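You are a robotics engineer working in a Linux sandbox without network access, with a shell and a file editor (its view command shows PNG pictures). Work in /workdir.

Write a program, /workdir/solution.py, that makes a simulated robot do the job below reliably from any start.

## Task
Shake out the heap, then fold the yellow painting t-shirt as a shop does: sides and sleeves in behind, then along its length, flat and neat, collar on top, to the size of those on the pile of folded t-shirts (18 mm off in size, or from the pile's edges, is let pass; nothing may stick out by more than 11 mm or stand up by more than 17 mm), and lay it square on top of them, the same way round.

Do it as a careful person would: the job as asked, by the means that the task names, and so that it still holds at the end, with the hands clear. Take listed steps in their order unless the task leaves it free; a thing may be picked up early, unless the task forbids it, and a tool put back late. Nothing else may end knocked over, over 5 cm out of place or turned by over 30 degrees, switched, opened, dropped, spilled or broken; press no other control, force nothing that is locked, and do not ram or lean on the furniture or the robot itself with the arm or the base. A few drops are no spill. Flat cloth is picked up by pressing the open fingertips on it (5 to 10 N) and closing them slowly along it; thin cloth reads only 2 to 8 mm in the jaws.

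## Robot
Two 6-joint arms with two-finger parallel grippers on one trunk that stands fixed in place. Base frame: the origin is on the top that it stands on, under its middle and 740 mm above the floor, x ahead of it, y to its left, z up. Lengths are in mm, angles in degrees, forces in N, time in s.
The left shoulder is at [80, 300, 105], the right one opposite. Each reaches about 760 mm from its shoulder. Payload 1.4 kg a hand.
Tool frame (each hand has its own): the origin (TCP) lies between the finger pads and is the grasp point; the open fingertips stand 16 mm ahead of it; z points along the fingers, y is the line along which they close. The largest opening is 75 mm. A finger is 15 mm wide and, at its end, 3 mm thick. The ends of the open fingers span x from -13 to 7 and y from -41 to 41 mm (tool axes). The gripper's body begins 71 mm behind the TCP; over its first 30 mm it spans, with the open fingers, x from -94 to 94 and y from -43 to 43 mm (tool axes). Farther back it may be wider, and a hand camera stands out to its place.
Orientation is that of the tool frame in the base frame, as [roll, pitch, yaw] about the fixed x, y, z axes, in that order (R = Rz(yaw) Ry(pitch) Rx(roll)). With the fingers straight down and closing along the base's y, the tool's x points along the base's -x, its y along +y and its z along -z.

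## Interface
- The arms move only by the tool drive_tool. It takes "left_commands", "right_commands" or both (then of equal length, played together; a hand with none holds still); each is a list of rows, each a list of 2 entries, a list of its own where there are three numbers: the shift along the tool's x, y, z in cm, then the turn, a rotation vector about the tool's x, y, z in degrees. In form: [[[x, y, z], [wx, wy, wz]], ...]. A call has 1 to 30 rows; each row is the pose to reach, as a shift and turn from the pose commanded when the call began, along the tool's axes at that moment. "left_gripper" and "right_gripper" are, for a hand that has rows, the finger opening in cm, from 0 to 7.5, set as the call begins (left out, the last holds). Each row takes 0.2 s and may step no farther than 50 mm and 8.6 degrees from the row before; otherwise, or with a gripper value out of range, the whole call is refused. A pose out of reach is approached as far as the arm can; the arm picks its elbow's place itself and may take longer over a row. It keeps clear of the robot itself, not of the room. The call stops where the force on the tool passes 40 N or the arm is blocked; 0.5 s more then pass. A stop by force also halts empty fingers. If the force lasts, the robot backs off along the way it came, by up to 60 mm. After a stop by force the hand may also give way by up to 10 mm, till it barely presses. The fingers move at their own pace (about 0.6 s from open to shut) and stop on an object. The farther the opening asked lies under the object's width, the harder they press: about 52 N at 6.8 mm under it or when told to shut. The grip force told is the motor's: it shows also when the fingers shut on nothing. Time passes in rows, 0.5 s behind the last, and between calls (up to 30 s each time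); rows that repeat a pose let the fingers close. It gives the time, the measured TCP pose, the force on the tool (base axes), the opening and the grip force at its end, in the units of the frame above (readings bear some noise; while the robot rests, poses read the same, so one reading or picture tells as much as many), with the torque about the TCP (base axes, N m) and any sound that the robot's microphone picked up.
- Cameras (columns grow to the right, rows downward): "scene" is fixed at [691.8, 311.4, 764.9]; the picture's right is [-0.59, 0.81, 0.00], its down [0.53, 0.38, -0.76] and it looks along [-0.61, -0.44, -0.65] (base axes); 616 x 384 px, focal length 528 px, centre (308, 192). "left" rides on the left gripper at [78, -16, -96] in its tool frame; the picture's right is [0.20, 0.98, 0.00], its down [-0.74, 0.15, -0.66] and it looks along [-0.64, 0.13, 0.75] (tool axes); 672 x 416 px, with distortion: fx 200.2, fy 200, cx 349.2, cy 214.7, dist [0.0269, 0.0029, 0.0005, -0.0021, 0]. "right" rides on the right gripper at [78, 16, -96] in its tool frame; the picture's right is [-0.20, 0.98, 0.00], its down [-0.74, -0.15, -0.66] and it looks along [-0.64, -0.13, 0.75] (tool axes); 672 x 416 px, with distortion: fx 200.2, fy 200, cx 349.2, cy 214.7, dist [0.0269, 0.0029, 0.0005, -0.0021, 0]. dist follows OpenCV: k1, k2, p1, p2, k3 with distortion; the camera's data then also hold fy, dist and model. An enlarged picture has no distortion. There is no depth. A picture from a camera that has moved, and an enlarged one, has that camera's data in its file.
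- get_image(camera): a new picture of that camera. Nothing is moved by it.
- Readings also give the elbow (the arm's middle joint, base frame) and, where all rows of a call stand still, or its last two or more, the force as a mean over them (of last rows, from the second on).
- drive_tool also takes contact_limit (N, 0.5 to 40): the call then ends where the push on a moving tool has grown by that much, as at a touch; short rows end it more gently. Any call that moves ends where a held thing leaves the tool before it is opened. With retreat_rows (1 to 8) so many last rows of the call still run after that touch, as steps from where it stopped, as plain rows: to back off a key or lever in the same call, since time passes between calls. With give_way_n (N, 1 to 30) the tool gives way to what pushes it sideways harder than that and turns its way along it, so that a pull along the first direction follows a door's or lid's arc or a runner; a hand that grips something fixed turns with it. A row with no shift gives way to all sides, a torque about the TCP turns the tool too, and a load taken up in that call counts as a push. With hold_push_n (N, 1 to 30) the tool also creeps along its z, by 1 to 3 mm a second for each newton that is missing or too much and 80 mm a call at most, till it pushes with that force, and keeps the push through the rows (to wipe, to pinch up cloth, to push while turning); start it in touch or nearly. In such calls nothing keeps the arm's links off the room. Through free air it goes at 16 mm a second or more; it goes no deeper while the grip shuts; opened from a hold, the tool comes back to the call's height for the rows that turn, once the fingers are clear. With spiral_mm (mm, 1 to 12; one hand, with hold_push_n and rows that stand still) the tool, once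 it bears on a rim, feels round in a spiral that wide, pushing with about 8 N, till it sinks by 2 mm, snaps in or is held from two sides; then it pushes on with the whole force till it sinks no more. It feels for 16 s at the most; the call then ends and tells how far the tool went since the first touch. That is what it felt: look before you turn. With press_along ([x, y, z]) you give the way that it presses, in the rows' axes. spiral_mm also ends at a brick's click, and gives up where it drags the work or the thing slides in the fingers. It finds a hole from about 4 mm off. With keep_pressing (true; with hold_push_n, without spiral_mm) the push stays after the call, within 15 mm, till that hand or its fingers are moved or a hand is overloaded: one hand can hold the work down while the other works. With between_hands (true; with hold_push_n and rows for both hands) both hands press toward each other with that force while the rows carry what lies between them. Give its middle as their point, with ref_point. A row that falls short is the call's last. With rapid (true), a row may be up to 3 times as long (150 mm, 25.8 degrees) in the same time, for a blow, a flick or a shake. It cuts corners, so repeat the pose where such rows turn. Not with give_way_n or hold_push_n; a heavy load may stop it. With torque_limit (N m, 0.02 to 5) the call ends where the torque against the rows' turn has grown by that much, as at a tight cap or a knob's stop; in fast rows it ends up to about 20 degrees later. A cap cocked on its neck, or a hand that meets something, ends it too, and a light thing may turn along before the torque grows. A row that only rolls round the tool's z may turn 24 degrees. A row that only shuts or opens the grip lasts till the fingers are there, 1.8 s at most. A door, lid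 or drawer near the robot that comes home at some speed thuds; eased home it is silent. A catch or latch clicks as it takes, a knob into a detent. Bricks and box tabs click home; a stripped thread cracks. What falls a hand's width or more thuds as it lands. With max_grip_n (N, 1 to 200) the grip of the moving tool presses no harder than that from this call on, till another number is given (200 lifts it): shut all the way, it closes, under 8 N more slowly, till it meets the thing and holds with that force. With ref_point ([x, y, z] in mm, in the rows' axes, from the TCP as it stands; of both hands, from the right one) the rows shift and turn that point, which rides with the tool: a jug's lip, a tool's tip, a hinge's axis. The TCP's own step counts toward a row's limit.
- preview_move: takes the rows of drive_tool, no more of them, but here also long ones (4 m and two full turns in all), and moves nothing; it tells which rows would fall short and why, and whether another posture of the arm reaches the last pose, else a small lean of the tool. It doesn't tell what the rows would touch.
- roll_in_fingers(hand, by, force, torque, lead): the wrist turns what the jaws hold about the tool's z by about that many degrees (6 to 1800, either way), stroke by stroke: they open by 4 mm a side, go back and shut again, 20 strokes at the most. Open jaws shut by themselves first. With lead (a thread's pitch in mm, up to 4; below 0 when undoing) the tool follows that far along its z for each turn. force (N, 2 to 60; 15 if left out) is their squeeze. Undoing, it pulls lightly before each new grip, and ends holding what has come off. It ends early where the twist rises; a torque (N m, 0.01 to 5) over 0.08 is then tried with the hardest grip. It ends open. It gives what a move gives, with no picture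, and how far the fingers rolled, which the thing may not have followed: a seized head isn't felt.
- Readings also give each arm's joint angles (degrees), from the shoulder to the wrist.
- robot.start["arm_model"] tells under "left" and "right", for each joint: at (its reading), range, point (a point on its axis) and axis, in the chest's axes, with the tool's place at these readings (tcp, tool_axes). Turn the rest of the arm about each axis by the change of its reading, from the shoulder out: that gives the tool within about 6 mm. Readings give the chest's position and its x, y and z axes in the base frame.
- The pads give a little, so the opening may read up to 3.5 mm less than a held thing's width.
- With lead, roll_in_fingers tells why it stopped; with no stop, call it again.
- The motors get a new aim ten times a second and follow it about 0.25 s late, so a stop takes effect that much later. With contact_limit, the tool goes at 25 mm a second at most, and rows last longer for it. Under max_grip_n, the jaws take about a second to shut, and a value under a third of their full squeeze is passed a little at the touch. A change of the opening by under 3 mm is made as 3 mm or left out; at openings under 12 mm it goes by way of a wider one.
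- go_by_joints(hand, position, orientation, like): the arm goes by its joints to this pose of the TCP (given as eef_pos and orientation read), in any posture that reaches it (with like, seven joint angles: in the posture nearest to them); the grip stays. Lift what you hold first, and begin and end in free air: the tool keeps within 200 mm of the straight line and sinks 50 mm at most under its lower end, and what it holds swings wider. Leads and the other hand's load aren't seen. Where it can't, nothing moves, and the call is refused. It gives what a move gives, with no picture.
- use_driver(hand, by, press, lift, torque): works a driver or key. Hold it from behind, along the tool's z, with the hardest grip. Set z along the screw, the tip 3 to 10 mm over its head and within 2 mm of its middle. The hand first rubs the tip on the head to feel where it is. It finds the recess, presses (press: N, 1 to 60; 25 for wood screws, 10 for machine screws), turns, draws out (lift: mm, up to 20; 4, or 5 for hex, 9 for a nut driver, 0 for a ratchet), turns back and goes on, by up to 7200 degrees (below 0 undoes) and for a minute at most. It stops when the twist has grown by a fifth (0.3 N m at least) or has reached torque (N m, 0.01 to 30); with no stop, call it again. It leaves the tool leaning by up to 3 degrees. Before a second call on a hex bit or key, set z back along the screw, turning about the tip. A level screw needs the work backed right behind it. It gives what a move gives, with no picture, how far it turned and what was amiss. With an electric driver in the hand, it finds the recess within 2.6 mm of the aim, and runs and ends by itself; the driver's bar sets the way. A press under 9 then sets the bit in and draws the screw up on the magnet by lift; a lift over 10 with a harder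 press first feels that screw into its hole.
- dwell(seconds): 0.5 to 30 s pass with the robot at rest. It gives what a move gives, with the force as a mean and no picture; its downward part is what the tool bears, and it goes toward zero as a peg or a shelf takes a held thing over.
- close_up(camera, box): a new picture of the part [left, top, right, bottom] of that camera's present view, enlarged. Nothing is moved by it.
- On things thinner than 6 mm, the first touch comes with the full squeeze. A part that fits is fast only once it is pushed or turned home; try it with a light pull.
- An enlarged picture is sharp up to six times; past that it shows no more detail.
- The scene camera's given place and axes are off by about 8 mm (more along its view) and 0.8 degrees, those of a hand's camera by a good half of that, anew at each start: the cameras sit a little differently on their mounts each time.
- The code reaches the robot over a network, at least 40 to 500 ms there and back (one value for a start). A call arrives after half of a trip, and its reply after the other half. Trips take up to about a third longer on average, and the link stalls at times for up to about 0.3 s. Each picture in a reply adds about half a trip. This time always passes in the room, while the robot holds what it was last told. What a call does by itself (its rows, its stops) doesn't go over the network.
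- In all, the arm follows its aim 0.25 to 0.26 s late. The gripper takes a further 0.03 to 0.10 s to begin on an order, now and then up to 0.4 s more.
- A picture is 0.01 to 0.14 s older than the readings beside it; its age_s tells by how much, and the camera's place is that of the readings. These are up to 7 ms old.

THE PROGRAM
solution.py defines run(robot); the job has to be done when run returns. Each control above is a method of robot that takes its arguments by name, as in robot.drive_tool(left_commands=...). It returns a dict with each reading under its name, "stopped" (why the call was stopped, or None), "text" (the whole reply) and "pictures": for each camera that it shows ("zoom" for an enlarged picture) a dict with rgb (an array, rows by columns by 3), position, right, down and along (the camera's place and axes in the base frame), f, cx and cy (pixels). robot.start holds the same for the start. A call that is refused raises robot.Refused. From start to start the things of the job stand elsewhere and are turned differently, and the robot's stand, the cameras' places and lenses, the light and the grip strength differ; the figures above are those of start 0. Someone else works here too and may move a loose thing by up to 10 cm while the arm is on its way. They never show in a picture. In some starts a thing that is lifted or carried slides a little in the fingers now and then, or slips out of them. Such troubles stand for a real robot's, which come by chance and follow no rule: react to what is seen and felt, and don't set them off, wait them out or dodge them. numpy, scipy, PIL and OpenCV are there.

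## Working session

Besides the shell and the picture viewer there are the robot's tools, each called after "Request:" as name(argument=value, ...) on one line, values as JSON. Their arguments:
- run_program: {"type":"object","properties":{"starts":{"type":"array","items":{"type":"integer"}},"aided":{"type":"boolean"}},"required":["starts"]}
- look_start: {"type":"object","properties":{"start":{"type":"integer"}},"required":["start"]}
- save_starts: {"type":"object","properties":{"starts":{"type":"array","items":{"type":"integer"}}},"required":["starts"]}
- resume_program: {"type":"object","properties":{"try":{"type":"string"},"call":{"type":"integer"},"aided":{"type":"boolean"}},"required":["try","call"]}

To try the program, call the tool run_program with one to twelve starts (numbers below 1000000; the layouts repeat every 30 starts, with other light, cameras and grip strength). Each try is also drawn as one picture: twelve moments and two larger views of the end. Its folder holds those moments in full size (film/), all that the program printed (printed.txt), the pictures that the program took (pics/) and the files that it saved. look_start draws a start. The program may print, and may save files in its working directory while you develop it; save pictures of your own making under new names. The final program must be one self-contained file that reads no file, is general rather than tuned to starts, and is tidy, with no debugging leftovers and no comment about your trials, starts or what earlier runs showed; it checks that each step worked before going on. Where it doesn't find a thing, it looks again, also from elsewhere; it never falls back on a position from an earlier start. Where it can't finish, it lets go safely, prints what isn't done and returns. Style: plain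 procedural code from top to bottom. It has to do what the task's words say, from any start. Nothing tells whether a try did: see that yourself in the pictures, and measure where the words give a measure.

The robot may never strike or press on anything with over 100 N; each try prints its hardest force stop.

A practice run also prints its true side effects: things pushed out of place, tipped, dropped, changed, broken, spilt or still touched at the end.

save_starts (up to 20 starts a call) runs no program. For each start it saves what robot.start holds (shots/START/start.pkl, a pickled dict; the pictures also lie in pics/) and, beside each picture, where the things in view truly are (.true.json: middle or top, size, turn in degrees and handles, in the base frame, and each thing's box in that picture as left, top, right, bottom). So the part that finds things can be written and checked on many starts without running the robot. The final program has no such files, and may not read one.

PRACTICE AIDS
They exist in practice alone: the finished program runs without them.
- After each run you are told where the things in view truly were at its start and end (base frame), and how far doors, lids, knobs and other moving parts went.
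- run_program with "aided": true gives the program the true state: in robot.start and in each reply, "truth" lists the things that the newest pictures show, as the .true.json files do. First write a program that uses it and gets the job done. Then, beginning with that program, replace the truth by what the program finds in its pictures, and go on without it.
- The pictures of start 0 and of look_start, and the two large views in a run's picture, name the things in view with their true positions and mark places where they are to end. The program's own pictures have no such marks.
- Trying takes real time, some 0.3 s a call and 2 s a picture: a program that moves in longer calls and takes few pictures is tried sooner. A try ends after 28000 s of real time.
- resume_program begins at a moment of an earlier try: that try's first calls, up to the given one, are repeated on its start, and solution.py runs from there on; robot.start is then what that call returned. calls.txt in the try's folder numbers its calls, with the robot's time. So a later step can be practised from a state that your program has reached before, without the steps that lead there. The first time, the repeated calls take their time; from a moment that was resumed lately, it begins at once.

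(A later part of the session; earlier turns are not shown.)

```bash
cd /workdir && cat tools/lib7.py
```

```text
# ---------------------------------------------------------------- folding

HEM_X = 62
FULLER = 3.5  # the lower layers of a folded shirt reach this much past the outline of its top


def turn_over(h, p, jaw, shift):
    """Pinches the cloth's edge at p and turns it over in an arc that ends shift farther on."""
    yaw = hand_yaw(h, p + shift / 2, jaw)
    start = upright(h, p, yaw)
    if not pinch({h: (p, start)}, width=34):
        let_go([h])
        return False
    onward, radius = unit(shift), np.linalg.norm(shift) / 2
    end = easy_lean(h, np.r_[p + shift, 16], yaw, -25 * onward)
    arc = [{h: (np.r_[p + shift * (1 - np.cos(a)) / 2, 16 * a / np.pi + 0.75 * radius * np.sin(a)], between((p, start), (p, end), a / np.pi)[1])}
           for a in np.linspace(0, np.pi, 9)[1:]]
    arrived = move(*arc, step=25, swing=7, tag="arc")
    if not arrived:
        let_go([h])
        return True
    still([h], 1, grip=24, tag="open")
    move({h: (np.r_[p + shift + 28 * onward, 22], end)}, {h: (np.r_[p + shift + 40 * onward, 90], end)}, step=35, tag="off")
    return True


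def flip_in(h, frame, out, at, fold, rise=0):
    """Turns the edge that lies at (out, at) inward over a fold that far from the shirt's middle."""
    origin, (across, along) = frame[:2]
    outward = across if h == "left" else -across
    stand_aside(other(h))
    for bite in (6, 13, 20):
        log("flip", h, "out", round(out), "at", round(at), "fold", round(fold), "bite", bite)  #dev
        if turn_over(h, origin + (out - bite) * outward + at * along, heading(across), 2 * (fold - out + bite) * outward + rise * along):
            return True
    return False


def centre_line(mask, frame):
    """The frame from the hem along the middle of the waist, the cuffs and the collar, and the length up to the collar's points."""
    edge = even(outline(mask), 2)
    u, v = in_frame(edge, frame)
    hem, middle = np.median(v[(np.abs(u) < 60) & (v < 200)]), 0
    for _ in range(2):
        collar = [np.argmax(v - 1000 * (np.abs(u - middle - s * 58) > 42)) for s in (1, -1)]
        middle = u[collar].mean()
    at = [hem + 80, hem + 220, hem + 350, v[collar].mean()]
    sides = np.array([[side_at(u, v, s, place, reach) for s in (1, -1)] for place, reach in zip(at, (6, 6, 80))])
    middles = np.r_[sides @ [0.5, -0.5] * (sides.sum(1) < [228, 290, 999]), middle]
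    slope, offset = np.polyfit(at, middles, 1)
    return frame[0] + [offset + slope * hem, hem] @ frame[1], axes_along(heading(frame[1][1] + slope * frame[1][0])), at[-1] - hem


def fold_body(mask, frame, fold):
    """Turns in the body's sides and draws the shirt clear of the table's edge; gives the new outline and frame, and whether it went well."""
    u, v = in_frame(even(outline(mask), 2), frame)
    for h, s in zip(HANDS, (1, -1)):
        flip_in(h, frame, side_at(u, v, s, 36), 36, fold)
    origin, axes = frame[:2]
    h = "right" if origin[1] > -20 else "left"
    stand_aside(other(h))
    slide(h, origin + 70 * axes[1], (HEM_X - origin[0]) * axes[1])
    for attempt in range(2):
        S["name"] = "body"  #dev
        mask = look(z=8)[1]
        frame = centre_line(mask, frame)
        u, v = in_frame(even(outline(mask), 2), frame)
        out = {h: (side_at(u, v, s, 65, 65), s) for h, s in zip(HANDS, (1, -1))}
        sprung = [h for h in HANDS if out[h][0] > fold + 20]
        log("body", np.int32(frame[0]), round(heading(frame[1][1])), "len", round(frame[2]), [[round(side_at(u, v, s, at)) for at in range(10, 260, 40)] for s in (1, -1)], sprung)  #dev
        if frame[2] < 445 - 3 * S["polished"] or (sprung and attempt):
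            return mask, frame, False
        if not sprung:
            return mask, frame, True
        for h in sprung:
            at = np.clip(v[np.argmax(out[h][1] * u - 1000 * (v > 110))], 35, 90)
            flip_in(h, frame, side_at(u, v, out[h][1], at), at, fold - 6)


def fold_sleeves(mask, frame, half_width):
    """Turns in both sleeves, the second so as to make up the width; gives the new outline."""
    fold = half_width
    for h, s in zip(HANDS, (1, -1)):
        for attempt in range(2):
            edge = even(outline(mask), 2)
            u, v = in_frame(edge, frame)
            k = np.argmax(np.where((v > 250) & (v < 430) & (edge[:, 0] < 532), s * u + 0.2 * (v - 330), -999))
            if s * u[k] < 150:
                break
            flip_in(h, frame, s * u[k], v[k], fold + 5, 15)
            S["name"] = "sleeve" if h == "left" else "sides"  #dev
            mask = look(OVERVIEW if h == "left" else CLOSE, 13)[1]
        u, v = in_frame(even(outline(mask), 2), frame)
        reached = [side_at(u, v, s, at) for at in range(240, 421, 30)]
        log("sleeve", h, round(fold), np.int32(reached))  #dev
        fold = np.clip(2 * half_width - np.mean(reached), half_width - 7, half_width + 7)
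    return mask


def standing_out(mask, box):
    """How far the outline stands out over the box's sides and over its ends."""
    return np.abs(in_frame(outline(mask), box)).max(1) - box[2]


def upper_box(mask, frame):
    """The box round that half of the narrowed shirt which comes to lie on top."""
    return fit_box(mask & (in_frame(cells(), frame)[1] > 205))


def shoulder_grips(mask, box):
    centre, axes, half = box
    u, v = in_frame(even(outline(mask), 2), box)
    at = min(half[1] - 45, 525 - centre[0])
    grips = {h: (centre + [s * (side_at(u, v, s, at) - 8), at] @ axes, heading(axes[0])) for h, s in zip(HANDS, (1, -1))}
    return grips if room_for(grips) else None


def fold_length(mask, box, wanted):
    """Takes the narrowed shirt by its shoulders, draws it up and away, and lays the collar end back over the hem."""
    centre, (across, along), half = box
    u, v = in_frame(even(outline(mask), 2), box)
    hem = np.median(v[(np.abs(u) < 60) & (v < -150)])
    length, apart = half[1] - hem, np.clip(half[0] - 17, 78, 92)
    lower = hem + np.arange(30, 241, 30)
    slope, offset = np.polyfit(lower, [(side_at(u, v, 1, at) - side_at(u, v, -1, at)) / 2 for at in lower], 1)

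    def hands(x, z, lean, run=(1, 0)):
        """Both hands on the shoulders, leaning apart so that they have room; run is the way that the cloth runs into them.

        Once the shoulders are lifted, the hands keep to the middle line of the half that stays on the table."""
        lifted = 1 - max(run[0], 0)
        start, (side, ahead) = centre + lifted * offset * across, axes_along(heading(along + lifted * slope * across))
        middle = start + (x - start[0]) / ahead[0] * ahead
        return {h: (np.r_[middle + s * apart * side + s * skew * run[0] * ahead, z + s * skew * run[1]],
                    leaning(heading(ahead) - 90 * s, lean * ahead - 26 * s * side)) for h, s in zip(HANDS, (1, -1))}
    for bite in (10, 18, 26):
        left, right = (max(side_at(v, u, 1, s * (half[0] - 12), 5), side_at(v, u, 1, s * (apart - 10), 5) - 16) - bite for s in (1, -1))
        held, skew = (left + right) / 2, (left - right) / 2
        x = (centre + held * along)[0]
        if len(pinch({h: (p[:2], R) for h, (p, R) in hands(x, 0, 0).items()}, 2, 40)) == 2:
            break
        let_go(HANDS)
    else:
        return False
    top, reach, held = 222, 585, held - hem
    end = reach + top - 121 + 2 * (length - held - wanted)
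    log("length", round(length), "held", round(held), "skew", round(skew), "end", round(end), "lower", round(offset), round(np.degrees(slope), 1))  #dev
    ok = move(hands(x + 3, 40, 8), hands(reach - 15, 130, 20, (0.5, 0.8)), hands(reach, top, 28, (0, 1)), step=28, hold=1, tag="raise")
    ok = ok and move(hands(end + top - 15, top, 28, (0, 1)), hands(end + 0.65 * top, 0.8 * top, 28, (-0.4, 0.9)),
                     hands(end + 0.3 * top, 0.45 * top, 28, (-0.9, 0.4)), hands(end + 15, 55, 28, (-1, 0)), hands(end, 28, 28, (-1, 0)), step=28, tag="over")
    if not ok:
        let_go(HANDS)
        return False
    still(HANDS, 1, grip=24, tag="open")
    move(hands(end - 28, 30, 25), hands(end - 32, 100, 15), step=35, tag="off")
    return True


# ---------------------------------------------------------------- the pile

def photo_from(place, points, weights):
    """A picture from the left hand with its camera at that place, turned so as to see the points as well as it can."""
    pic = S["mount"]
    angles = np.stack(np.meshgrid(np.arange(-20, 61, 10), np.arange(114, 155, 8), np.arange(-130, -59, 10)), -1).reshape(-1, 3)
    R = Rot.from_euler("ZYZ", angles, degrees=True).as_matrix()
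    q, margin = ik("left", place - R @ pic["position"], R)
    u, v = project(pic, (points - place) @ R + pic["position"])
    hidden = cv2.dilate(np.pad(pic["blocked"][1:-1, 1:-1], 1, constant_values=True).astype(np.uint8), disc(12))
    seen = hidden[np.clip(v, 0, 415).astype(int), np.clip(u, 0, 671).astype(int)] == 0
    score = (seen - np.hypot(u - pic["cx"], v - pic["cy"]) / 1500) @ weights / weights.sum() - 10 * (margin < 5) - 10 * (np.abs(q[:, 0] + 20) > 50)
    swing_to({"left": q[np.argmax(score)]}, grip=75, hold=2, tag="pile")
    return photo("left")


def pile_photos(box):
    """Two pictures from right above opposite corners of the pile, so that each of its sides is seen edge-on."""
    centre, axes, half = box
    steps = np.stack(np.meshgrid(*[np.linspace(-1, 1, 7)] * 2), -1).reshape(-1, 2)
    points = np.c_[centre + (steps * (half + 20)) @ axes, np.full(len(steps), PILE_TOP)]
    places = [centre + s * (half - 5) @ axes for s in (-1, 1)]
    while base_distance("left", places[0]) < 195:
        places[0] = places[0] + 5 * axes[1]
    return [photo_from(np.r_[p, 400], points, 0.25 + ((s * steps).max(1) > 0.6)) for p, s in zip(places, (-1, 1))]


def footprint(pics, is_it, z):
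    """The outline of a thing of one colour whose underside lies at that height."""
    yes, no = np.zeros(SHAPE, bool), np.zeros(SHAPE, bool)
    for pic in pics:
        rgb, free = plan_view(pic, z)
        own = fill(cv2.morphologyEx(np.uint8(is_it(rgb.astype(float)) & free), cv2.MORPH_CLOSE, disc(2)))
        yes, no = yes | own, no | (free & ~own)
    mask = fill(yes & ~no)
    if not mask.any():
        return mask
    hull = cv2.fillConvexPoly(np.zeros(SHAPE, np.uint8), cv2.convexHull(np.int32(np.argwhere(mask)[:, ::-1])), 1)
    return fill((hull > 0) & ~no)


def corner_reach(mask, box):
    """How far the outline reaches, across and along, near each of the box's corners."""
    u, v = in_frame(even(outline(mask), 2), box)
    return np.array([(side_at(u, v, su, sv * (box[2][1] - 48), 14), side_at(v, u, sv, su * (box[2][0] - 45), 14)) for su, sv in CORNERS])


CORNERS = np.array([(1, 1), (-1, 1), (1, -1), (-1, -1)])


def find_pile():
    """Measures the top shirt of the pile, first where it was seen last, else all over the table's left half."""
    stand_aside("right")
    boxes = [S["pile"]] if "pile" in S else []
    boxes += [(np.array([340., y]), axes_along(0), np.array([110., 120])) for y in (400, 560, 250)]
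    for attempt in range(6):
        if not boxes:
            break
        box = boxes.pop(0)
        pics = pile_photos(box)
        mask = footprint(pics, is_red, PILE_TOP - 12)
        if area(mask) < 8000:
            continue
        found = fit_box(mask)
        dev_pile(pics, found)  #dev
        if np.linalg.norm(found[0] - box[0]) < 30 and area(mask) > 35000:
            S.update(pile=found, pile_seen_from=box, pile_reach=corner_reach(mask, found))
            S["pile_edge"] = found[0][1] - found[2] @ np.abs(found[1][:, 1])
            return True
        boxes.insert(0, (found[0], found[1], box[2]))
    return False


# ---------------------------------------------------------------- laying it on the pile

GRIP_AT = -42  # the folded shirt is carried by its sides, this far along from its middle


def skew_of(h):
    """How far from square the hand comes at the shirt's side, so that over the pile the arms have room and reach."""
    angle = heading(S["pile"][1][1])
    return np.clip(25 - angle, 10, 35) if h == "left" else np.clip(6 - 1.2 * angle, -15, 30)


def edge_hold(h, p, outward, lean):
    """The hand with its jaws round an edge, leaning outward by lean, or as near to that as its arm can at p."""
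    for s in np.linspace(0, 1, 21):
        if h == "left":
            back, tilt = way(heading(outward) + skew_of(h)), lean * (1 - s)
        else:
            back, tilt = way(heading(outward) + skew_of(h) - 40 * s), lean + min(1.5 * s, 1) * (86 - lean)
        R = leaning(heading(back) + (90 if h == "right" else -90), -tilt * back)
        if ik(h, p - TIP * R[:, 2], tool_error(h, joints(h)).T @ R)[1] > 8:
            break
    return R


def scoop(mask, box):
    """Slips one finger of each hand under a side of the folded shirt and shuts the jaws on all its layers."""
    centre, axes, _ = box
    u, v = in_frame(even(outline(mask), 2), box)
    floor, lean, width, depth = dict.fromkeys(HANDS, 0), 55, 42, 26

    def at(out, z, opening=width):
        stations = {}
        for h, s in zip(HANDS, (1, -1)):
            lower_tip = np.r_[centre + [s * (side_at(u, v, s, GRIP_AT, 15) + out), GRIP_AT] @ axes, z + floor[h]]
            R = edge_hold(h, lower_tip, s * axes[0], lean)
            stations[h] = (lower_tip + (opening / 2 + 2) * R[:, 1] * np.sign(R[2, 1]), R)
        return stations
    if not swing_to(at(14, 70), grip=width, hold=1, tag="over"):
        return False
    make_up_for_drift(HANDS)
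    snap("over", box)  #dev
    step_through(*[at(14, z) for z in (30, 10, 3, -2, -5)], tag="feel")
    floor = {h: fingertips(h)[2] - at(0, 0)[h][0][2] for h in HANDS}
    log("floor", floor)  #dev
    step_through(at(14, 4), *[at(out, 3) for out in np.linspace(6, -depth, 5)], tag="scoop")
    snap("scooped", box)  #dev
    step_through(*[at(-depth, 1, opening) for opening in np.linspace(width, 12, 6)[1:]], grip=0, max_grip_n=45, tag="shut")
    if all(holds(h) for h in HANDS):
        return True
    step_through(at(-depth, 4), at(14, 6), at(14, 70), grip=width, tag="back")
    return False


def carry(box):
    """Lifts the folded shirt over the pile and lays it down there, from its fold toward its collar."""
    centre, axes, _ = S["pile"]
    places = {h: in_frame(fingertips(h), box) for h in HANDS}
    log("carry", {h: p.round().tolist() for h, p in places.items()}, "size", 2 * box[2].round())  #dev

    def at(share, z, beyond, back=0):
        frame = axes_along(heading(box[1][1]) + share * (heading(axes[1]) - heading(box[1][1])))
        middle = box[0] + share * (centre - box[0])
        stations = {}
        for h, s, lean in zip(HANDS, (1, -1), (55, 55 + 13 * share)):
            p = middle + (places[h] + [3 * s, beyond]) @ frame + back * way(heading(s * frame[0]) + skew_of(h))
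            R = edge_hold(h, np.r_[p, z], s * frame[0], lean)
            # The flatter a hand lies, the sooner its thick lower finger would rest on the pile.
            stations[h] = (np.r_[p, max(z, min(z, 68) + 1.1 * (np.degrees(np.arccos(-R[2, 2])) - 67))], R)
        return stations
    far = 105
    while far > 65 and base_distance("right", at(1, 198, far)["right"][0]) > 766:
        far -= 5
    legs = [([at(0, 60, 0), at(0.05, 130, 10), at(0.2, 198, 30)], 28),
            ([at(share, 198, 30 + (far - 30) * share) for share in np.linspace(0.3, 1, 8)], 30),
            ([at(1, 176, far), at(1, 155, 68), at(1, 125, 36)], 15),
            ([at(1, 95, 14), at(1, 70, 3), at(1, 56, 0)], 15)]
    for stations, step in legs:
        move(*stations, step=step, tag="carry")
        snap("carry", S["pile"])  #dev
        if not all(holds(h) for h in HANDS):
            return False
        make_up_for_drift(HANDS)
    log("placed", {h: (in_frame(fingertips(h), S["pile"]) - places[h]).round().tolist() for h in HANDS}, "far", far)  #dev
    step_through(at(1, 61, 0), at(1, 65, 0), grip=26, tag="open")
    move(at(1, 69, 0, 13), at(1, 82, 0, 40), at(1, 135, 0, 55), step=25, tag="off")
    stand_aside("right")
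    return True


def look_on_pile():
    """The outline of the shirt on the pile, and by how much it reaches past the pile near each corner."""
    pics = pile_photos(S["pile_seen_from"])
    mask = footprint(pics, is_yellow, PILE_TOP + 6)
    errors = corner_reach(mask, S["pile"]) - S["pile_reach"] if area(mask) > 5000 else np.full((4, 2), -999)
    dev_on_pile(pics, mask, errors)  #dev
    return mask, errors


def pat(box):
    """Presses the folded shirt down along its fold, over its sleeves and at its shoulders."""
    centre, axes, half = box
    places = [(-1, 1), (0, 1), (1, 1), (1, 0.4), (0, 0.3), (-1, 0.4), (-1, -0.2), (0, -0.2), (1, -0.3), (0.8, -0.9), (-0.8, -0.9)]
    stations = []
    for p in centre + (places * (half - [42, 24])) @ axes:
        R = upright("left", p, hand_yaw("left", p, heading(axes[0])))
        if not stations:
            swing_to({"left": (np.r_[p, PILE_TOP + 85], R)}, grip=40, tag="over")
        stations = [{"left": (np.r_[p, PILE_TOP + z], R)} for z in (58, 58, 28, 12, 5, 3, 3, 22, 58)]
        step_through(*stations, tag="pat")
        tr()  #dev


def misfit_on_pile():
    """Pats the shirt flat and gives how far it then is from lying square and neat on the pile; under 1 is fine."""
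    S["name"] = "laid"  #dev
    mask, errors = look_on_pile()
    if np.abs(errors).max() < 40:
        pat(fit_box(mask))
        S["name"] = "patted"  #dev
        mask, errors = look_on_pile()
    if np.abs(errors).max() >= 40:
        return 9
    box = fit_box(mask)
    return max(np.abs(errors).max() / 17, 2 * np.abs(box[2] - S["pile"][2] - FULLER).max() / 16, standing_out(mask, box).max() / 11)


def take_off():
    """Takes the shirt off the pile again by a shoulder and lays it out on the table."""
    stand_aside("right")
    inner = mask_points(cv2.erode(np.uint8(look_on_pile()[0]), disc(17)))
    if len(inner):
        p = inner[np.argmin(np.linalg.norm(inner - S["pile"][0] + S["pile"][2] @ S["pile"][1], axis=1))]
        R = upright("left", p, hand_yaw("left", p, 0))
        for z in (4, 0):
            if pinch({"left": (p, R)}, z):
                move({"left": (np.r_[p, 300], R)}, tag="up")
                hang_out("left")
                return
            let_go(["left"])


# ---------------------------------------------------------------- the job

def lay_anew(grips):
    """Shakes the folds out again by grips on the shirt's top, and tells how it then lies."""
    laid = spread_out(grips, 0, "top") if grips else "heap"
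    return "top" if laid == "out" else laid


def fold(mask, frame, leeway):
    """Folds the flat shirt; tells how it then lies, "folded" if all went well."""
    half = S["pile"][2] + FULLER
    mask, frame, ok = fold_body(mask, frame, half[0] - 5)
    if not ok:
        S["polished"] += 1
        return lay_anew(take_pair(mask, *cuffs(mask, frame), 0)[1])
    mask = fold_sleeves(mask, frame, half[0] - 4)
    box = upper_box(mask, frame)
    log("STRIP", np.int32(box[0]), round(heading(box[1][1])), np.int32(2 * box[2]), standing_out(mask, box).round())  #dev
    if abs(2 * box[2][0] + 8 - 2 * half[0]) > 16 * leeway or standing_out(mask, box)[0] > 25 * leeway:
        return lay_anew(shoulder_grips(mask, box))
    return "folded" if fold_length(mask, box, 2 * half[1] - 6) else "heap"


def lay_on_pile(leeway):
    """Checks the folded shirt and carries it onto the pile; tells whether it got there."""
    if not find_pile():
        return False
    for attempt in range(3):
        S["name"] = "length"  #dev
        rgb, mask = look(CLOSE, 15)
        box = fit_box(mask)
        log("PACKET", np.int32(box[0]), round(heading(box[1][1])), np.int32(2 * box[2]), standing_out(mask, box).round(), paint_area(rgb, mask))  #dev
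        if 2 * np.abs(box[2] - S["pile"][2] - FULLER).max() > 17 * leeway or standing_out(mask, box).max() > 13 * leeway:
            return False
        if scoop(mask, box):
            return carry(box)
    return False


def put_down():
    """Lays whatever the hands still hold out on the table and lets go."""
    settle(HANDS)
    holding = [h for h in HANDS if holds(h) and S["last"][h + "_finger_force"] > 5]
    if holding:
        let_go([other(holding[0])])
        hang_out(holding[0])
    else:
        let_go(HANDS)


def run(robot):
    begin(robot)
    set_up_cameras()
    if not find_pile():
        print("Not done: the pile of folded t-shirts was not found.")
        return
    laid = "heap"
    while S["last"]["clock"] < TIME_LIMIT:
        leeway = 1.4
        try:
            flat = flatten(laid)
            if not flat:
                break
            laid = fold(*flat, leeway)
            if laid != "folded":
                continue
            laid, S["held"], S["polished"] = "heap", {}, 0
            if not lay_on_pile(leeway):
                put_down()
                continue
            misfit = misfit_on_pile()
            log("RESULT", misfit, S["last"]["clock"])  #dev
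            if misfit < 1:
                break
            take_off()
            laid = "one"
        except (robot.Refused, ValueError, TypeError, IndexError):
            import traceback  #dev
            log(traceback.format_exc())  #dev
            put_down()
            laid = "heap"
    log("END", S["last"]["clock"], time.strftime("%X"))  #dev
```

```bash
cd /workdir && cat tools/lib1.py tools/lib2.py
```

```text
import numpy as np
import cv2
from scipy.ndimage import gaussian_filter1d, maximum_filter1d
from scipy.spatial.transform import Rotation as Rot

HANDS = ("left", "right")
JOINTS = [0, 1, 3, 4, 5, 6]
TIP = 16
PILE_TOP = 41
TIME_LIMIT = 1500
TIME_LIMIT = 350  #dev
S = {}


def unit(v):
    return np.asarray(v, float) / max(np.linalg.norm(v), 1e-9)


def heading(v):
    return np.degrees(np.arctan2(v[1], v[0]))


def way(angle):
    return np.array([np.cos(np.radians(angle)), np.sin(np.radians(angle))])


def turn(axis, angle):
    k = np.array([[0, -axis[2], axis[1]], [axis[2], 0, -axis[0]], [-axis[1], axis[0], 0]])
    return np.eye(3) + np.sin(angle) * k + (1 - np.cos(angle)) * k @ k


def rotvec(R):
    return Rot.from_matrix(R).as_rotvec()


def fk(h, q):
    m = S["arm"][h]
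    R, t, axes, points = np.eye(3), np.zeros(3), [], []
    for k in range(6):
        axes.append(R @ m["axis"][k])
        points.append(R @ m["point"][k] + t)
        Q = turn(m["axis"][k], np.radians(q[k] - m["at"][k]))
        t = t + R @ (m["point"][k] - Q @ m["point"][k])
        R = R @ Q
    return R @ m["tcp"] + t, R @ m["tool"], np.array(axes), np.array(points)


def link_angles(m, p, R):
    """Closed-form angles of the six links for tool poses (any leading shape), and how far the arm is stretched."""
    wrist = p + R @ m["wrist"] - m["point"][0] * [1, 1, 0]
    az = np.arctan2(wrist[..., 1], wrist[..., 0])
    out = np.stack([np.cos(az), np.sin(az), 0 * az], -1)
    side = np.cross([0, 0, 1], out)
    hinge = np.cross(R[..., 2], side)
    hinge = hinge / np.maximum(np.linalg.norm(hinge, axis=-1, keepdims=True), 1e-9)
    link = np.cross(side, hinge)
    fore, upper, short = m["lengths"]
    r = np.sum((wrist - short * link) * out, -1) - m["shoulder"]
    z = (wrist - short * link)[..., 2] - m["point"][1][2]
    d = np.hypot(r, z)
    a2 = np.arctan2(r, z) - np.arccos(np.clip((upper ** 2 + d * d - fore ** 2) / (2 * upper * d), -1, 1))
    a3 = np.arccos(np.clip((d * d - upper ** 2 - fore ** 2) / (2 * upper * fore), -1, 1))
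    a4 = np.pi / 2 - np.arctan2(link[..., 2], np.sum(link * out, -1)) - a2 - a3
    a5 = np.arcsin(np.sum(R[..., 2] * side, -1))
    a6 = np.arctan2(np.sum(hinge * R[..., 1], -1), -np.sum(hinge * R[..., 0], -1))
    return np.degrees(np.stack([az, a2, a3, a4, a5, a6], -1)), d / (upper + fore)


def ik(h, p, R):
    """Joint angles for tool poses, and their least margin to the joints' limits in degrees."""
    m = S["arm"][h]
    angles, stretch = link_angles(m, p, R)
    q = m["at"] + m["sign"] * ((angles - m["angles"] + 180) % 360 - 180)
    margin = np.minimum(q - m["range"][:, 0], m["range"][:, 1] - q).min(-1)
    return q, np.minimum(margin, (0.999 - stretch) * 400)


def base_az(h, p):
    return heading(p[:2] - S["arm"][h]["point"][0][:2])


def base_distance(h, p):
    return np.linalg.norm(p[:2] - S["arm"][h]["point"][0][:2])


def ori(yaw, tilt=0, roll=0):
    """Fingers down, leaning by tilt toward yaw; with no roll the jaws close across that direction."""
    return Rot.from_euler("ZYZ", [yaw, 180 - tilt, roll], degrees=True).as_matrix()


def within_reach(h, p, R, margin=5):
    """The orientation nearest to R, leaned outward from the shoulder, that the arm can take at p."""
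    az = np.radians(base_az(h, p))
    leans = Rot.from_rotvec(np.radians(np.arange(0, 131))[:, None] * [np.sin(az), -np.cos(az), 0]).as_matrix() @ R
    margins = ik(h, p, leans)[1]
    return leans[np.argmax(margins >= min(margin, margins.max()))]


def pose(h):
    r = S["last"]
    return np.array(r[h + "_eef_pos"], float), Rot.from_euler("xyz", r[h + "_orientation"], degrees=True).as_matrix()


def joints(h):
    return np.array(S["last"][h + "_joint angles"], float)[JOINTS]


def drive(paths, grip=None, **options):
    """Plays the lists of poses, hand -> poses; tells whether they ran to their end."""
    tag = options.pop("tag", "")  #dev
    n = max(len(v) for v in paths.values())
    paths = {h: list(v) + [v[-1]] * (n - len(v)) for h, v in paths.items()}
    for first in range(0, n, 30):
        args = {}
        for h, poses in paths.items():
            p0, R0 = S["cmd"][h]
            args[h + "_commands"] = [[(R0.T @ (p - p0) / 10).tolist(), np.degrees(rotvec(R0.T @ R)).tolist()] for p, R in poses[first:first + 30]]
            if grip is not None:
                args[h + "_gripper"] = grip / 10
        S["last"] = S["robot"].drive_tool(**args, **options)
        for h, poses in paths.items():
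            S["cmd"][h] = poses[first:first + 30][-1]
        show(tag)  #dev
        cut_short = S["last"]["stopped"] or "out of reach" in S["last"]["text"]
        if cut_short:
            settle(paths)
            return False
    return True


def settle(hands):
    for h in hands:
        S["cmd"][h] = pose(h)


def follow(curves, step=40, swing=7.5, hold=0, samples=40, **options):
    """Moves the hands together along curves s -> pose, in the fewest rows that keep to step and swing."""
    grid = np.linspace(0, 1, samples + 1)
    dense = {h: [c(s) for s in grid] for h, c in curves.items()}
    cost = np.full(samples, 1e-6)
    for poses in dense.values():
        p, R = np.array([a[0] for a in poses]), Rot.from_matrix([a[1] for a in poses])
        cost = np.maximum.reduce([cost, np.linalg.norm(np.diff(p, axis=0), axis=1) / step, np.degrees((R[:-1].inv() * R[1:]).magnitude()) / swing])
    total = np.r_[0, np.cumsum(cost)]
    n = int(np.ceil(total[-1]))
    at = np.interp(np.minimum(np.arange(1, n + 1 + hold), n) * total[-1] / n, total, np.arange(samples + 1))
    first = np.minimum(at.astype(int), samples - 1)
    return drive({h: [between(d[i], d[i + 1], a - i) for i, a in zip(first, at)] for h, d in dense.items()}, **options)


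def between(a, b, s):
    return a[0] + s * (b[0] - a[0]), a[1] @ Rot.from_rotvec(s * rotvec(a[1].T @ b[1])).as_matrix()


def aim(h, p, R):
    """The pose to command so that the fingertips are truly at p, turned as near to R as the arm allows."""
    p = np.asarray(p, float)
    error = tool_error(h, ik(h, p - TIP * R[:, 2], within_reach(h, p - TIP * R[:, 2], R))[0])
    p = p - TIP * (error @ within_reach(h, p - TIP * R[:, 2], error.T @ R))[:, 2]
    return p, within_reach(h, p, error.T @ R)


def fingertips(h):
    p, R = pose(h)
    return p + TIP * (tool_error(h, joints(h)) @ R)[:, 2]


def hull_spheres(h, q):
    p, R, _, points = fk(h, q)
    hand = np.array([[0, 0, 0, 22], [0, 0, -45, 35], [50, 0, -90, 46], [0, 0, -95, 46], [-50, 0, -90, 46], [-44, 0, -150, 48], [85, 0, -100, 35]], float)
    links = [np.r_[a + s * (b - a), 48] for a, b in ((points[1], points[2]), (points[2], points[3])) for s in (0.25, 0.5, 0.75, 1)]
    return np.vstack([np.c_[p + hand[:, :3] @ R.T, hand[:, 3]], links, np.r_[p + R @ S["arm"][h]["wrist"], 50]])


def clearance(q):
    a, b = (hull_spheres(h, q[h]) for h in HANDS)
    return (np.linalg.norm(a[:, None, :3] - b[:, :3], axis=2) - a[:, None, 3] - b[:, 3]).min()


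def move(*stations, **options):
    """Straight pieces through stations, each a dict hand -> (place of the fingertips, orientation)."""
    def curve(h):
        poses = [S["cmd"][h]] + [aim(h, *station[h]) for station in stations]

        def at(s):
            i = min(int(s * len(stations)), len(stations) - 1)
            p, R = between(poses[i], poses[i + 1], s * len(stations) - i)
            return p, within_reach(h, p, R, 3) if s > 0 else R
        return at
    return follow({h: curve(h) for h in stations[0]}, samples=8 * len(stations), **options)


def step_through(*stations, **options):
    """Like move, but with a row of its own for each station, so that close stations are taken slowly."""
    paths = {h: [S["cmd"][h]] for h in stations[0]}
    for station in stations:
        goals = {h: aim(h, *goal) for h, goal in station.items()}
        n = int(1 + max(max(np.linalg.norm(p - paths[h][-1][0]) / 48, np.linalg.norm(rotvec(R.T @ paths[h][-1][1])) / 0.145)
                        for h, (p, R) in goals.items()))
        for h, goal in goals.items():
            paths[h] += [between(paths[h][-1], goal, (k + 1) / n) for k in range(n)]
    return drive({h: path[1:] for h, path in paths.items()}, **options)


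def joint_line(h, q1):
    start, q0 = S["cmd"][h], joints(h)
    p0, R0 = fk(h, q0)[:2]
    dp, w = start[0] - p0, rotvec(R0.T @ start[1])

    def curve(s):
        p, R = fk(h, q0 + s * (np.asarray(q1) - q0))[:2]
        return p + (1 - s) * dp, R @ Rot.from_rotvec((1 - s) * w).as_matrix()
    return curve


def resync(hands):
    """In free air a hand rests near its command; a wide gap means that the command was lost track of."""
    settle([h for h in hands if np.linalg.norm(S["cmd"][h][0] - pose(h)[0]) > 7 or np.linalg.norm(rotvec(S["cmd"][h][1].T @ pose(h)[1])) > 0.035])


def make_up_for_drift(hands):
    """The soft joints leave a hand some millimetres beside its command; the commands that follow allow for that."""
    for h in hands:
        S["cmd"][h] = (S["cmd"][h][0] + [0.7, 0.7, 0] * (pose(h)[0] - S["cmd"][h][0]), S["cmd"][h][1])


def swing_to(goals, step=70, swing=16, **options):
    resync(goals)
    curves = {h: joint_line(h, ik(h, *aim(h, *g))[0] if len(g) == 2 else g) for h, g in goals.items()}
    return follow(curves, step=step, swing=swing, rapid=True, **options)


def still(hands, n=1, **options):
    return drive({h: [S["cmd"][h]] * n for h in hands}, **options)


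def begin(robot):
    S.update(robot=robot, last=robot.start, arm={}, held={}, misses=0, polished=0, disagreement=([], []))
    dev_begin(robot)  #dev
    chest = np.array([0, 0, round(robot.start["chest position"][2])])
    for h in HANDS:
        m = robot.start["arm_model"][h]
        axis = np.array(m["axis"], float)[JOINTS]
        S["arm"][h] = dict(at=np.array(m["at"], float)[JOINTS], range=np.array(m["range"], float)[JOINTS],
                           axis=axis / np.linalg.norm(axis, axis=1)[:, None], point=np.array(m["point"], float)[JOINTS] + chest,
                           tcp=np.array(m["tcp"], float) + chest, tool=Rot.from_matrix(np.array(m["tool_axes"]).T).as_matrix())
        m = S["arm"][h]
        point, axis = m["point"], m["axis"]
        wrist = point[5] + axis[5] * ((point[4] - point[5]) @ axis[5])
        m["wrist"] = m["tool"].T @ (wrist - m["tcp"])
        m["shoulder"] = np.linalg.norm((point[1] - point[0])[:2])
        m["lengths"] = np.linalg.norm([point[3] - point[2], point[2] - point[1], wrist - point[3]], axis=1)
        m["angles"] = link_angles(m, m["tcp"], m["tool"])[0]
        m["sign"] = np.sign([axis[0][2], 1, 1, 1, axis[4] @ np.cross(m["tool"][:, 2], axis[1]), axis[5] @ m["tool"][:, 2]])
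    S["cmd"] = {h: pose(h) for h in HANDS}
    S["offsets"] = {h: np.zeros(6) for h in HANDS}


# ---------------------------------------------------------------- cameras

FINGERS = {"left": [(283, 172), (295, 172), (298, 300), (300, 325), (385, 325), (394, 190), (414, 190), (520, 340), (520, 416), (135, 416), (135, 300)],
           "right": [(280, 196), (298, 196), (312, 315), (395, 315), (392, 176), (408, 176), (528, 290), (528, 416), (174, 416), (174, 345)]}
OVERVIEW = {"left": np.array([-1., -8, 66, 81, 47, 99]), "right": np.array([0., -5, 67, 83, 51, 95])}
CLOSE = {"left": np.array([6., -7, 82, 82, 60, 98]), "right": np.array([-12., -12, 88, 82, 54, 89])}
LEFTWARD = dict(OVERVIEW, left=np.array([-76., -11, 87, 82, 65, 104]))
SPREAD = np.radians([1.0, 3, 3, 3.5, 0.4, 0.4])
X0, Y0, CELL, SHAPE = 680, 660, 2.0, (370, 570)


def pixel_rays(pic, uv):
    K = np.array([[pic["f"], 0, pic["cx"]], [0, pic.get("fy", pic["f"]), pic["cy"]], [0, 0, 1]])
    xy = cv2.undistortPoints(np.asarray(uv, float).reshape(-1, 1, 2) + 0.5, K, np.asarray(pic.get("dist", np.zeros(5)), float)).reshape(-1, 2)
    d = np.c_[xy, np.ones(len(xy))] @ pic["axes"].T
    return d / np.linalg.norm(d, axis=1)[:, None]


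def project(pic, points):
    d = (points - pic["position"]) @ pic["axes"]
    z = np.maximum(d[..., 2], 1e-3)
    x, y = np.clip(d[..., 0] / z, -9, 9), np.clip(d[..., 1] / z, -9, 9)
    k = pic.get("dist", np.zeros(5))
    r2 = x * x + y * y
    g = 1 + k[0] * r2 + k[1] * r2 * r2
    u = pic["cx"] - 0.5 + pic["f"] * (x * g + 2 * k[2] * x * y + k[3] * (r2 + 2 * x * x))
    v = pic["cy"] - 0.5 + pic.get("fy", pic["f"]) * (y * g + k[2] * (r2 + 2 * y * y) + 2 * k[3] * x * y)
    return u.astype(np.float32), v.astype(np.float32)


def finger_mask(h):
    return cv2.dilate(cv2.fillPoly(np.zeros((416, 672), np.uint8), [np.array(FINGERS[h])], 1), disc(4)) > 0


def edge_planes(pic):
    grey = cv2.cvtColor(pic["rgb"], cv2.COLOR_RGB2GRAY)
    found = cv2.createLineSegmentDetector(cv2.LSD_REFINE_STD, 0.8, 0.8, 1.2).detect((255 * (grey / 255) ** 0.6).astype(np.uint8))[0]
    ends = np.zeros((0, 4)) if found is None else found.reshape(-1, 4)
    rgb = pic["rgb"].astype(float)
    skip = cv2.dilate((pic["blocked"] | is_yellow(rgb) | is_red(rgb)).astype(np.uint8), np.ones((9, 9), np.uint8))
    u, v = np.clip((ends[:, :2] + ends[:, 2:]) / 2, 0, [grey.shape[1] - 1, grey.shape[0] - 1]).astype(int).T
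    ends = ends[(np.linalg.norm(ends[:, :2] - ends[:, 2:], axis=1) > 18) & (skip[v, u] == 0)]
    if not len(ends):
        return np.zeros((0, 3)), np.zeros(0)
    normals = np.cross(pixel_rays(pic, ends[:, :2]), pixel_rays(pic, ends[:, 2:]))
    size = np.linalg.norm(normals, axis=1)
    return normals / size[:, None], size


def error_axes(h, q):
    p, R, axes, points = fk(h, q)
    sag = axes[1] * np.radians(0.003) * (np.linalg.norm((p - points[0])[:2]) - 400)
    return np.c_[axes[0], axes[1], axes[4], R[:, 2], R[:, 0], R[:, 1]], sag


def square_up(views, x, spread, rounds=12):
    for k in range(rounds):
        H, g, score = np.diag(spread ** -2.0), -x / spread ** 2, 0
        for normals, size, basis, fixed in views:
            m = normals @ Rot.from_rotvec(basis @ x + fixed).as_matrix().T
            nearest = np.abs(m).argmin(1)
            r = m[np.arange(len(m)), nearest]
            sigma = (0.002 + 0.0012 / size) * (1 + 3 * 0.6 ** k)
            w = 1 / sigma ** 2 / (1 + (r / sigma / 2) ** 2) ** 2
            J = np.cross(m, np.eye(3)[nearest]) @ basis
            H, g = H + J.T @ (J * w[:, None]), g - J.T @ (w * r)
            score += np.sum(np.minimum(size, 0.5) * np.exp(-(r / 0.012) ** 2))
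        x = x + np.linalg.solve(H, g)
    return x, score - 0.03 * np.sum((x / spread) ** 2)


def calibrate(h):
    views = S["edges"][h]
    grid = np.radians(np.arange(-9, 9.1, 1.0))
    tries = np.zeros((len(grid) ** 3, 6))
    tries[:, 1:4] = np.stack(np.meshgrid(grid, grid, grid), -1).reshape(-1, 3)
    score = 0
    for normals, size, basis, fixed in views:
        R = Rot.from_rotvec(tries @ basis.T + fixed).as_matrix()
        r = np.abs(R @ normals.T).min(1)
        score = score + np.exp(-(r / 0.018) ** 2) @ np.minimum(size, 0.5)
    S["offsets"][h] = max((square_up(views, tries[i], SPREAD) for i in np.argsort(-score)[:8]), key=lambda t: t[1])[0]


def tool_error(h, q):
    basis, sag = error_axes(h, q)
    return Rot.from_rotvec(basis[:, :4] @ S["offsets"][h][:4] + sag).as_matrix()


def prepare(cam, pic):
    pic = dict(pic, cam=cam, position=np.array(pic["position"], float))
    pic["axes"] = Rot.from_matrix(np.array([pic["right"], pic["down"], pic["along"]]).T).as_matrix()
    pic["blocked"] = finger_mask(cam) if cam in HANDS and "dist" in pic else np.zeros(pic["rgb"].shape[:2], bool)
    return pic


def note_edges(h, pic=None):
    pic = prepare(h, pic or S["robot"].get_image(camera=h)["pictures"][h])
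    S["edges"][h].append(edge_planes(pic) + error_axes(h, joints(h)))
    return pic


def correct(h, pic, refine=True):
    basis, sag = error_axes(h, joints(h))
    w = basis @ S["offsets"][h] + sag
    if refine:
        w = w + square_up([edge_planes(pic) + (np.eye(3), w)], np.zeros(3), np.radians([0.3] * 3), 6)[0]
    R, tcp = Rot.from_rotvec(w).as_matrix(), pose(h)[0]
    return dict(pic, axes=R @ pic["axes"], position=tcp + R @ (pic["position"] - tcp))


def photo(h):
    r = S["robot"].get_image(camera=h)
    if r.get("truth"): S["last"]["truth"] = r["truth"]  #dev
    return correct(h, prepare(h, r["pictures"][h]))


def is_yellow(rgb):
    r, g, b = np.moveaxis(rgb + 3.0, -1, 0)
    return (b < 0.52 * g) & (g > 0.6 * r) & (g < 0.98 * r) & (g > 25)


def is_red(rgb):
    r, g, b = np.moveaxis(rgb + 3.0, -1, 0)
    return (g < 0.58 * r) & (b < 0.58 * r) & (b > 0.55 * g) & (r > 60)


def cells(z=0):
    x, y = np.meshgrid(X0 - CELL * np.arange(SHAPE[0]), Y0 - CELL * np.arange(SHAPE[1]), indexing="ij")
    return np.stack([x, y, np.full(SHAPE, float(z))], -1)


def to_cell(p):
    p = np.asarray(p, float)
    return np.stack([(Y0 - p[..., 1]) / CELL, (X0 - p[..., 0]) / CELL], -1)


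def from_cell(c):
    c = np.asarray(c, float)
    return np.stack([X0 - CELL * c[..., 1], Y0 - CELL * c[..., 0]], -1)


def plan_view(pic, z=3):
    u, v = project(pic, cells(z))
    free = (~pic["blocked"]).astype(np.uint8)
    free[:4], free[-2:], free[:, :2], free[:, -2:] = 0, 0, 0, 0
    return cv2.remap(pic["rgb"], u, v, cv2.INTER_LINEAR), cv2.remap(free, u, v, cv2.INTER_NEAREST) > 0


def merge(pics, z=3):
    """Plan picture and the shirt's outline: what every camera that sees a spot takes for the shirt."""
    yes, no, colour, weight = np.zeros(SHAPE, bool), np.zeros(SHAPE, bool), 0, 0
    for pic in pics:
        rgb, free = plan_view(pic, z)
        own = fill(is_yellow(rgb.astype(float)) & free)
        yes, no = yes | own, no | (free & ~own)
        colour, weight = colour + rgb * free[..., None].astype(float), weight + free[..., None]
    mask = cv2.morphologyEx((yes & ~no).astype(np.uint8), cv2.MORPH_CLOSE, disc(4))
    return (colour / np.maximum(weight, 1)).astype(np.uint8), fill(mask)


def disc(r):
    return cv2.getStructuringElement(cv2.MORPH_ELLIPSE, (2 * r + 1, 2 * r + 1))


def fill(mask):
    """The largest blob, with its holes filled."""
    outlines = cv2.findContours(mask.astype(np.uint8), cv2.RETR_EXTERNAL, cv2.CHAIN_APPROX_NONE)[0]
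    return cv2.drawContours(np.zeros(mask.shape, np.uint8), sorted(outlines, key=cv2.contourArea)[-1:], -1, 1, -1) > 0


def outline(mask):
    return from_cell(max(cv2.findContours(mask.astype(np.uint8), cv2.RETR_EXTERNAL, cv2.CHAIN_APPROX_NONE)[0], key=len)[:, 0])


def compare_cameras(pics, z):
    """Notes by how much the two hand cameras disagree, along x and along y, about the edges of a spread-out shirt."""
    views = [plan_view(pic, z) for pic in pics]
    left, right = (fill(is_yellow(rgb.astype(float)) & free) for rgb, free in views)
    if area(left & right) < 85000:
        return
    in_both = cv2.erode(np.uint8(views[0][1] & views[1][1]), disc(10)) > 0
    gap = CELL * (cv2.distanceTransform(np.uint8(~right), cv2.DIST_L2, 5) - cv2.distanceTransform(np.uint8(right), cv2.DIST_L2, 5))
    edge = even(outline(left), 3)
    at = tuple(np.int32(np.round(to_cell(edge))).T[::-1])
    facing = np.array([way(heading(step) - 90) for step in np.roll(edge, -3, 0) - np.roll(edge, 3, 0)])
    for k in (0, 1):
        low, high = (gap[at][in_both[at] & (edge[:, 0] < 545) & (s * facing[:, k] > 0.93)] for s in (-1, 1))
        if min(len(low), len(high)) > 20:
            S["disagreement"][k].append((np.median(low) - np.median(high)) / 2)


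def look(poses=OVERVIEW, z=3):
    """Takes both hands up and clear, and gives the plan picture at height z with the shirt's outline."""
    for attempt in range(4):
        arrived = swing_to(poses, grip=75, hold=1, tag="look")
        if arrived and all(np.abs(joints(h) - poses[h]).max() < 4 for h in HANDS):
            break
        if not arrived:
            for h in HANDS:
                p, R = fk(h, [0, 10, 65, 70, 90, 0])[:2]
                angles = Rot.from_matrix(R).as_euler("xyz", degrees=True)
                S["last"] = S["robot"].go_by_joints(hand=h, position=p.tolist(), orientation=angles.tolist())
                show("home")  #dev
            settle(HANDS)
    pics = [photo(h) for h in HANDS]
    if poses is OVERVIEW:
        compare_cameras(pics, max(z, 7))
    shift = np.array([np.median(values[-5:] or [0]) / 2 for values in S["disagreement"]] + [0])
    pics = [dict(pic, position=pic["position"] + s * shift) for pic, s in zip(pics, (1, -1))]
    log("REG", 2 * shift[:2].round(1), [np.round(v[-3:]).tolist() for v in S["disagreement"]])  #dev
    dev_look(pics, z)  #dev
    return merge(pics, z)


def set_up_cameras():
    S["edges"] = {h: [] for h in HANDS}
    for h in HANDS:
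        note_edges(h, S["robot"].start["pictures"][h])
    pic, (p, R) = prepare("left", S["robot"].start["pictures"]["left"]), pose("left")
    S["mount"] = dict(pic, position=R.T @ (pic["position"] - p), axes=R.T @ pic["axes"])
    for q in [{h: np.array([0., 0, 65, 70, 90, roll]) for h in HANDS} for roll in (-80, 0)] + [OVERVIEW]:
        swing_to(q, hold=1, tag="calib")
        for h in HANDS:
            note_edges(h)
    for h in HANDS:
        calibrate(h)
        log("offsets", h, np.degrees(S["offsets"][h]).round(1))  #dev
```

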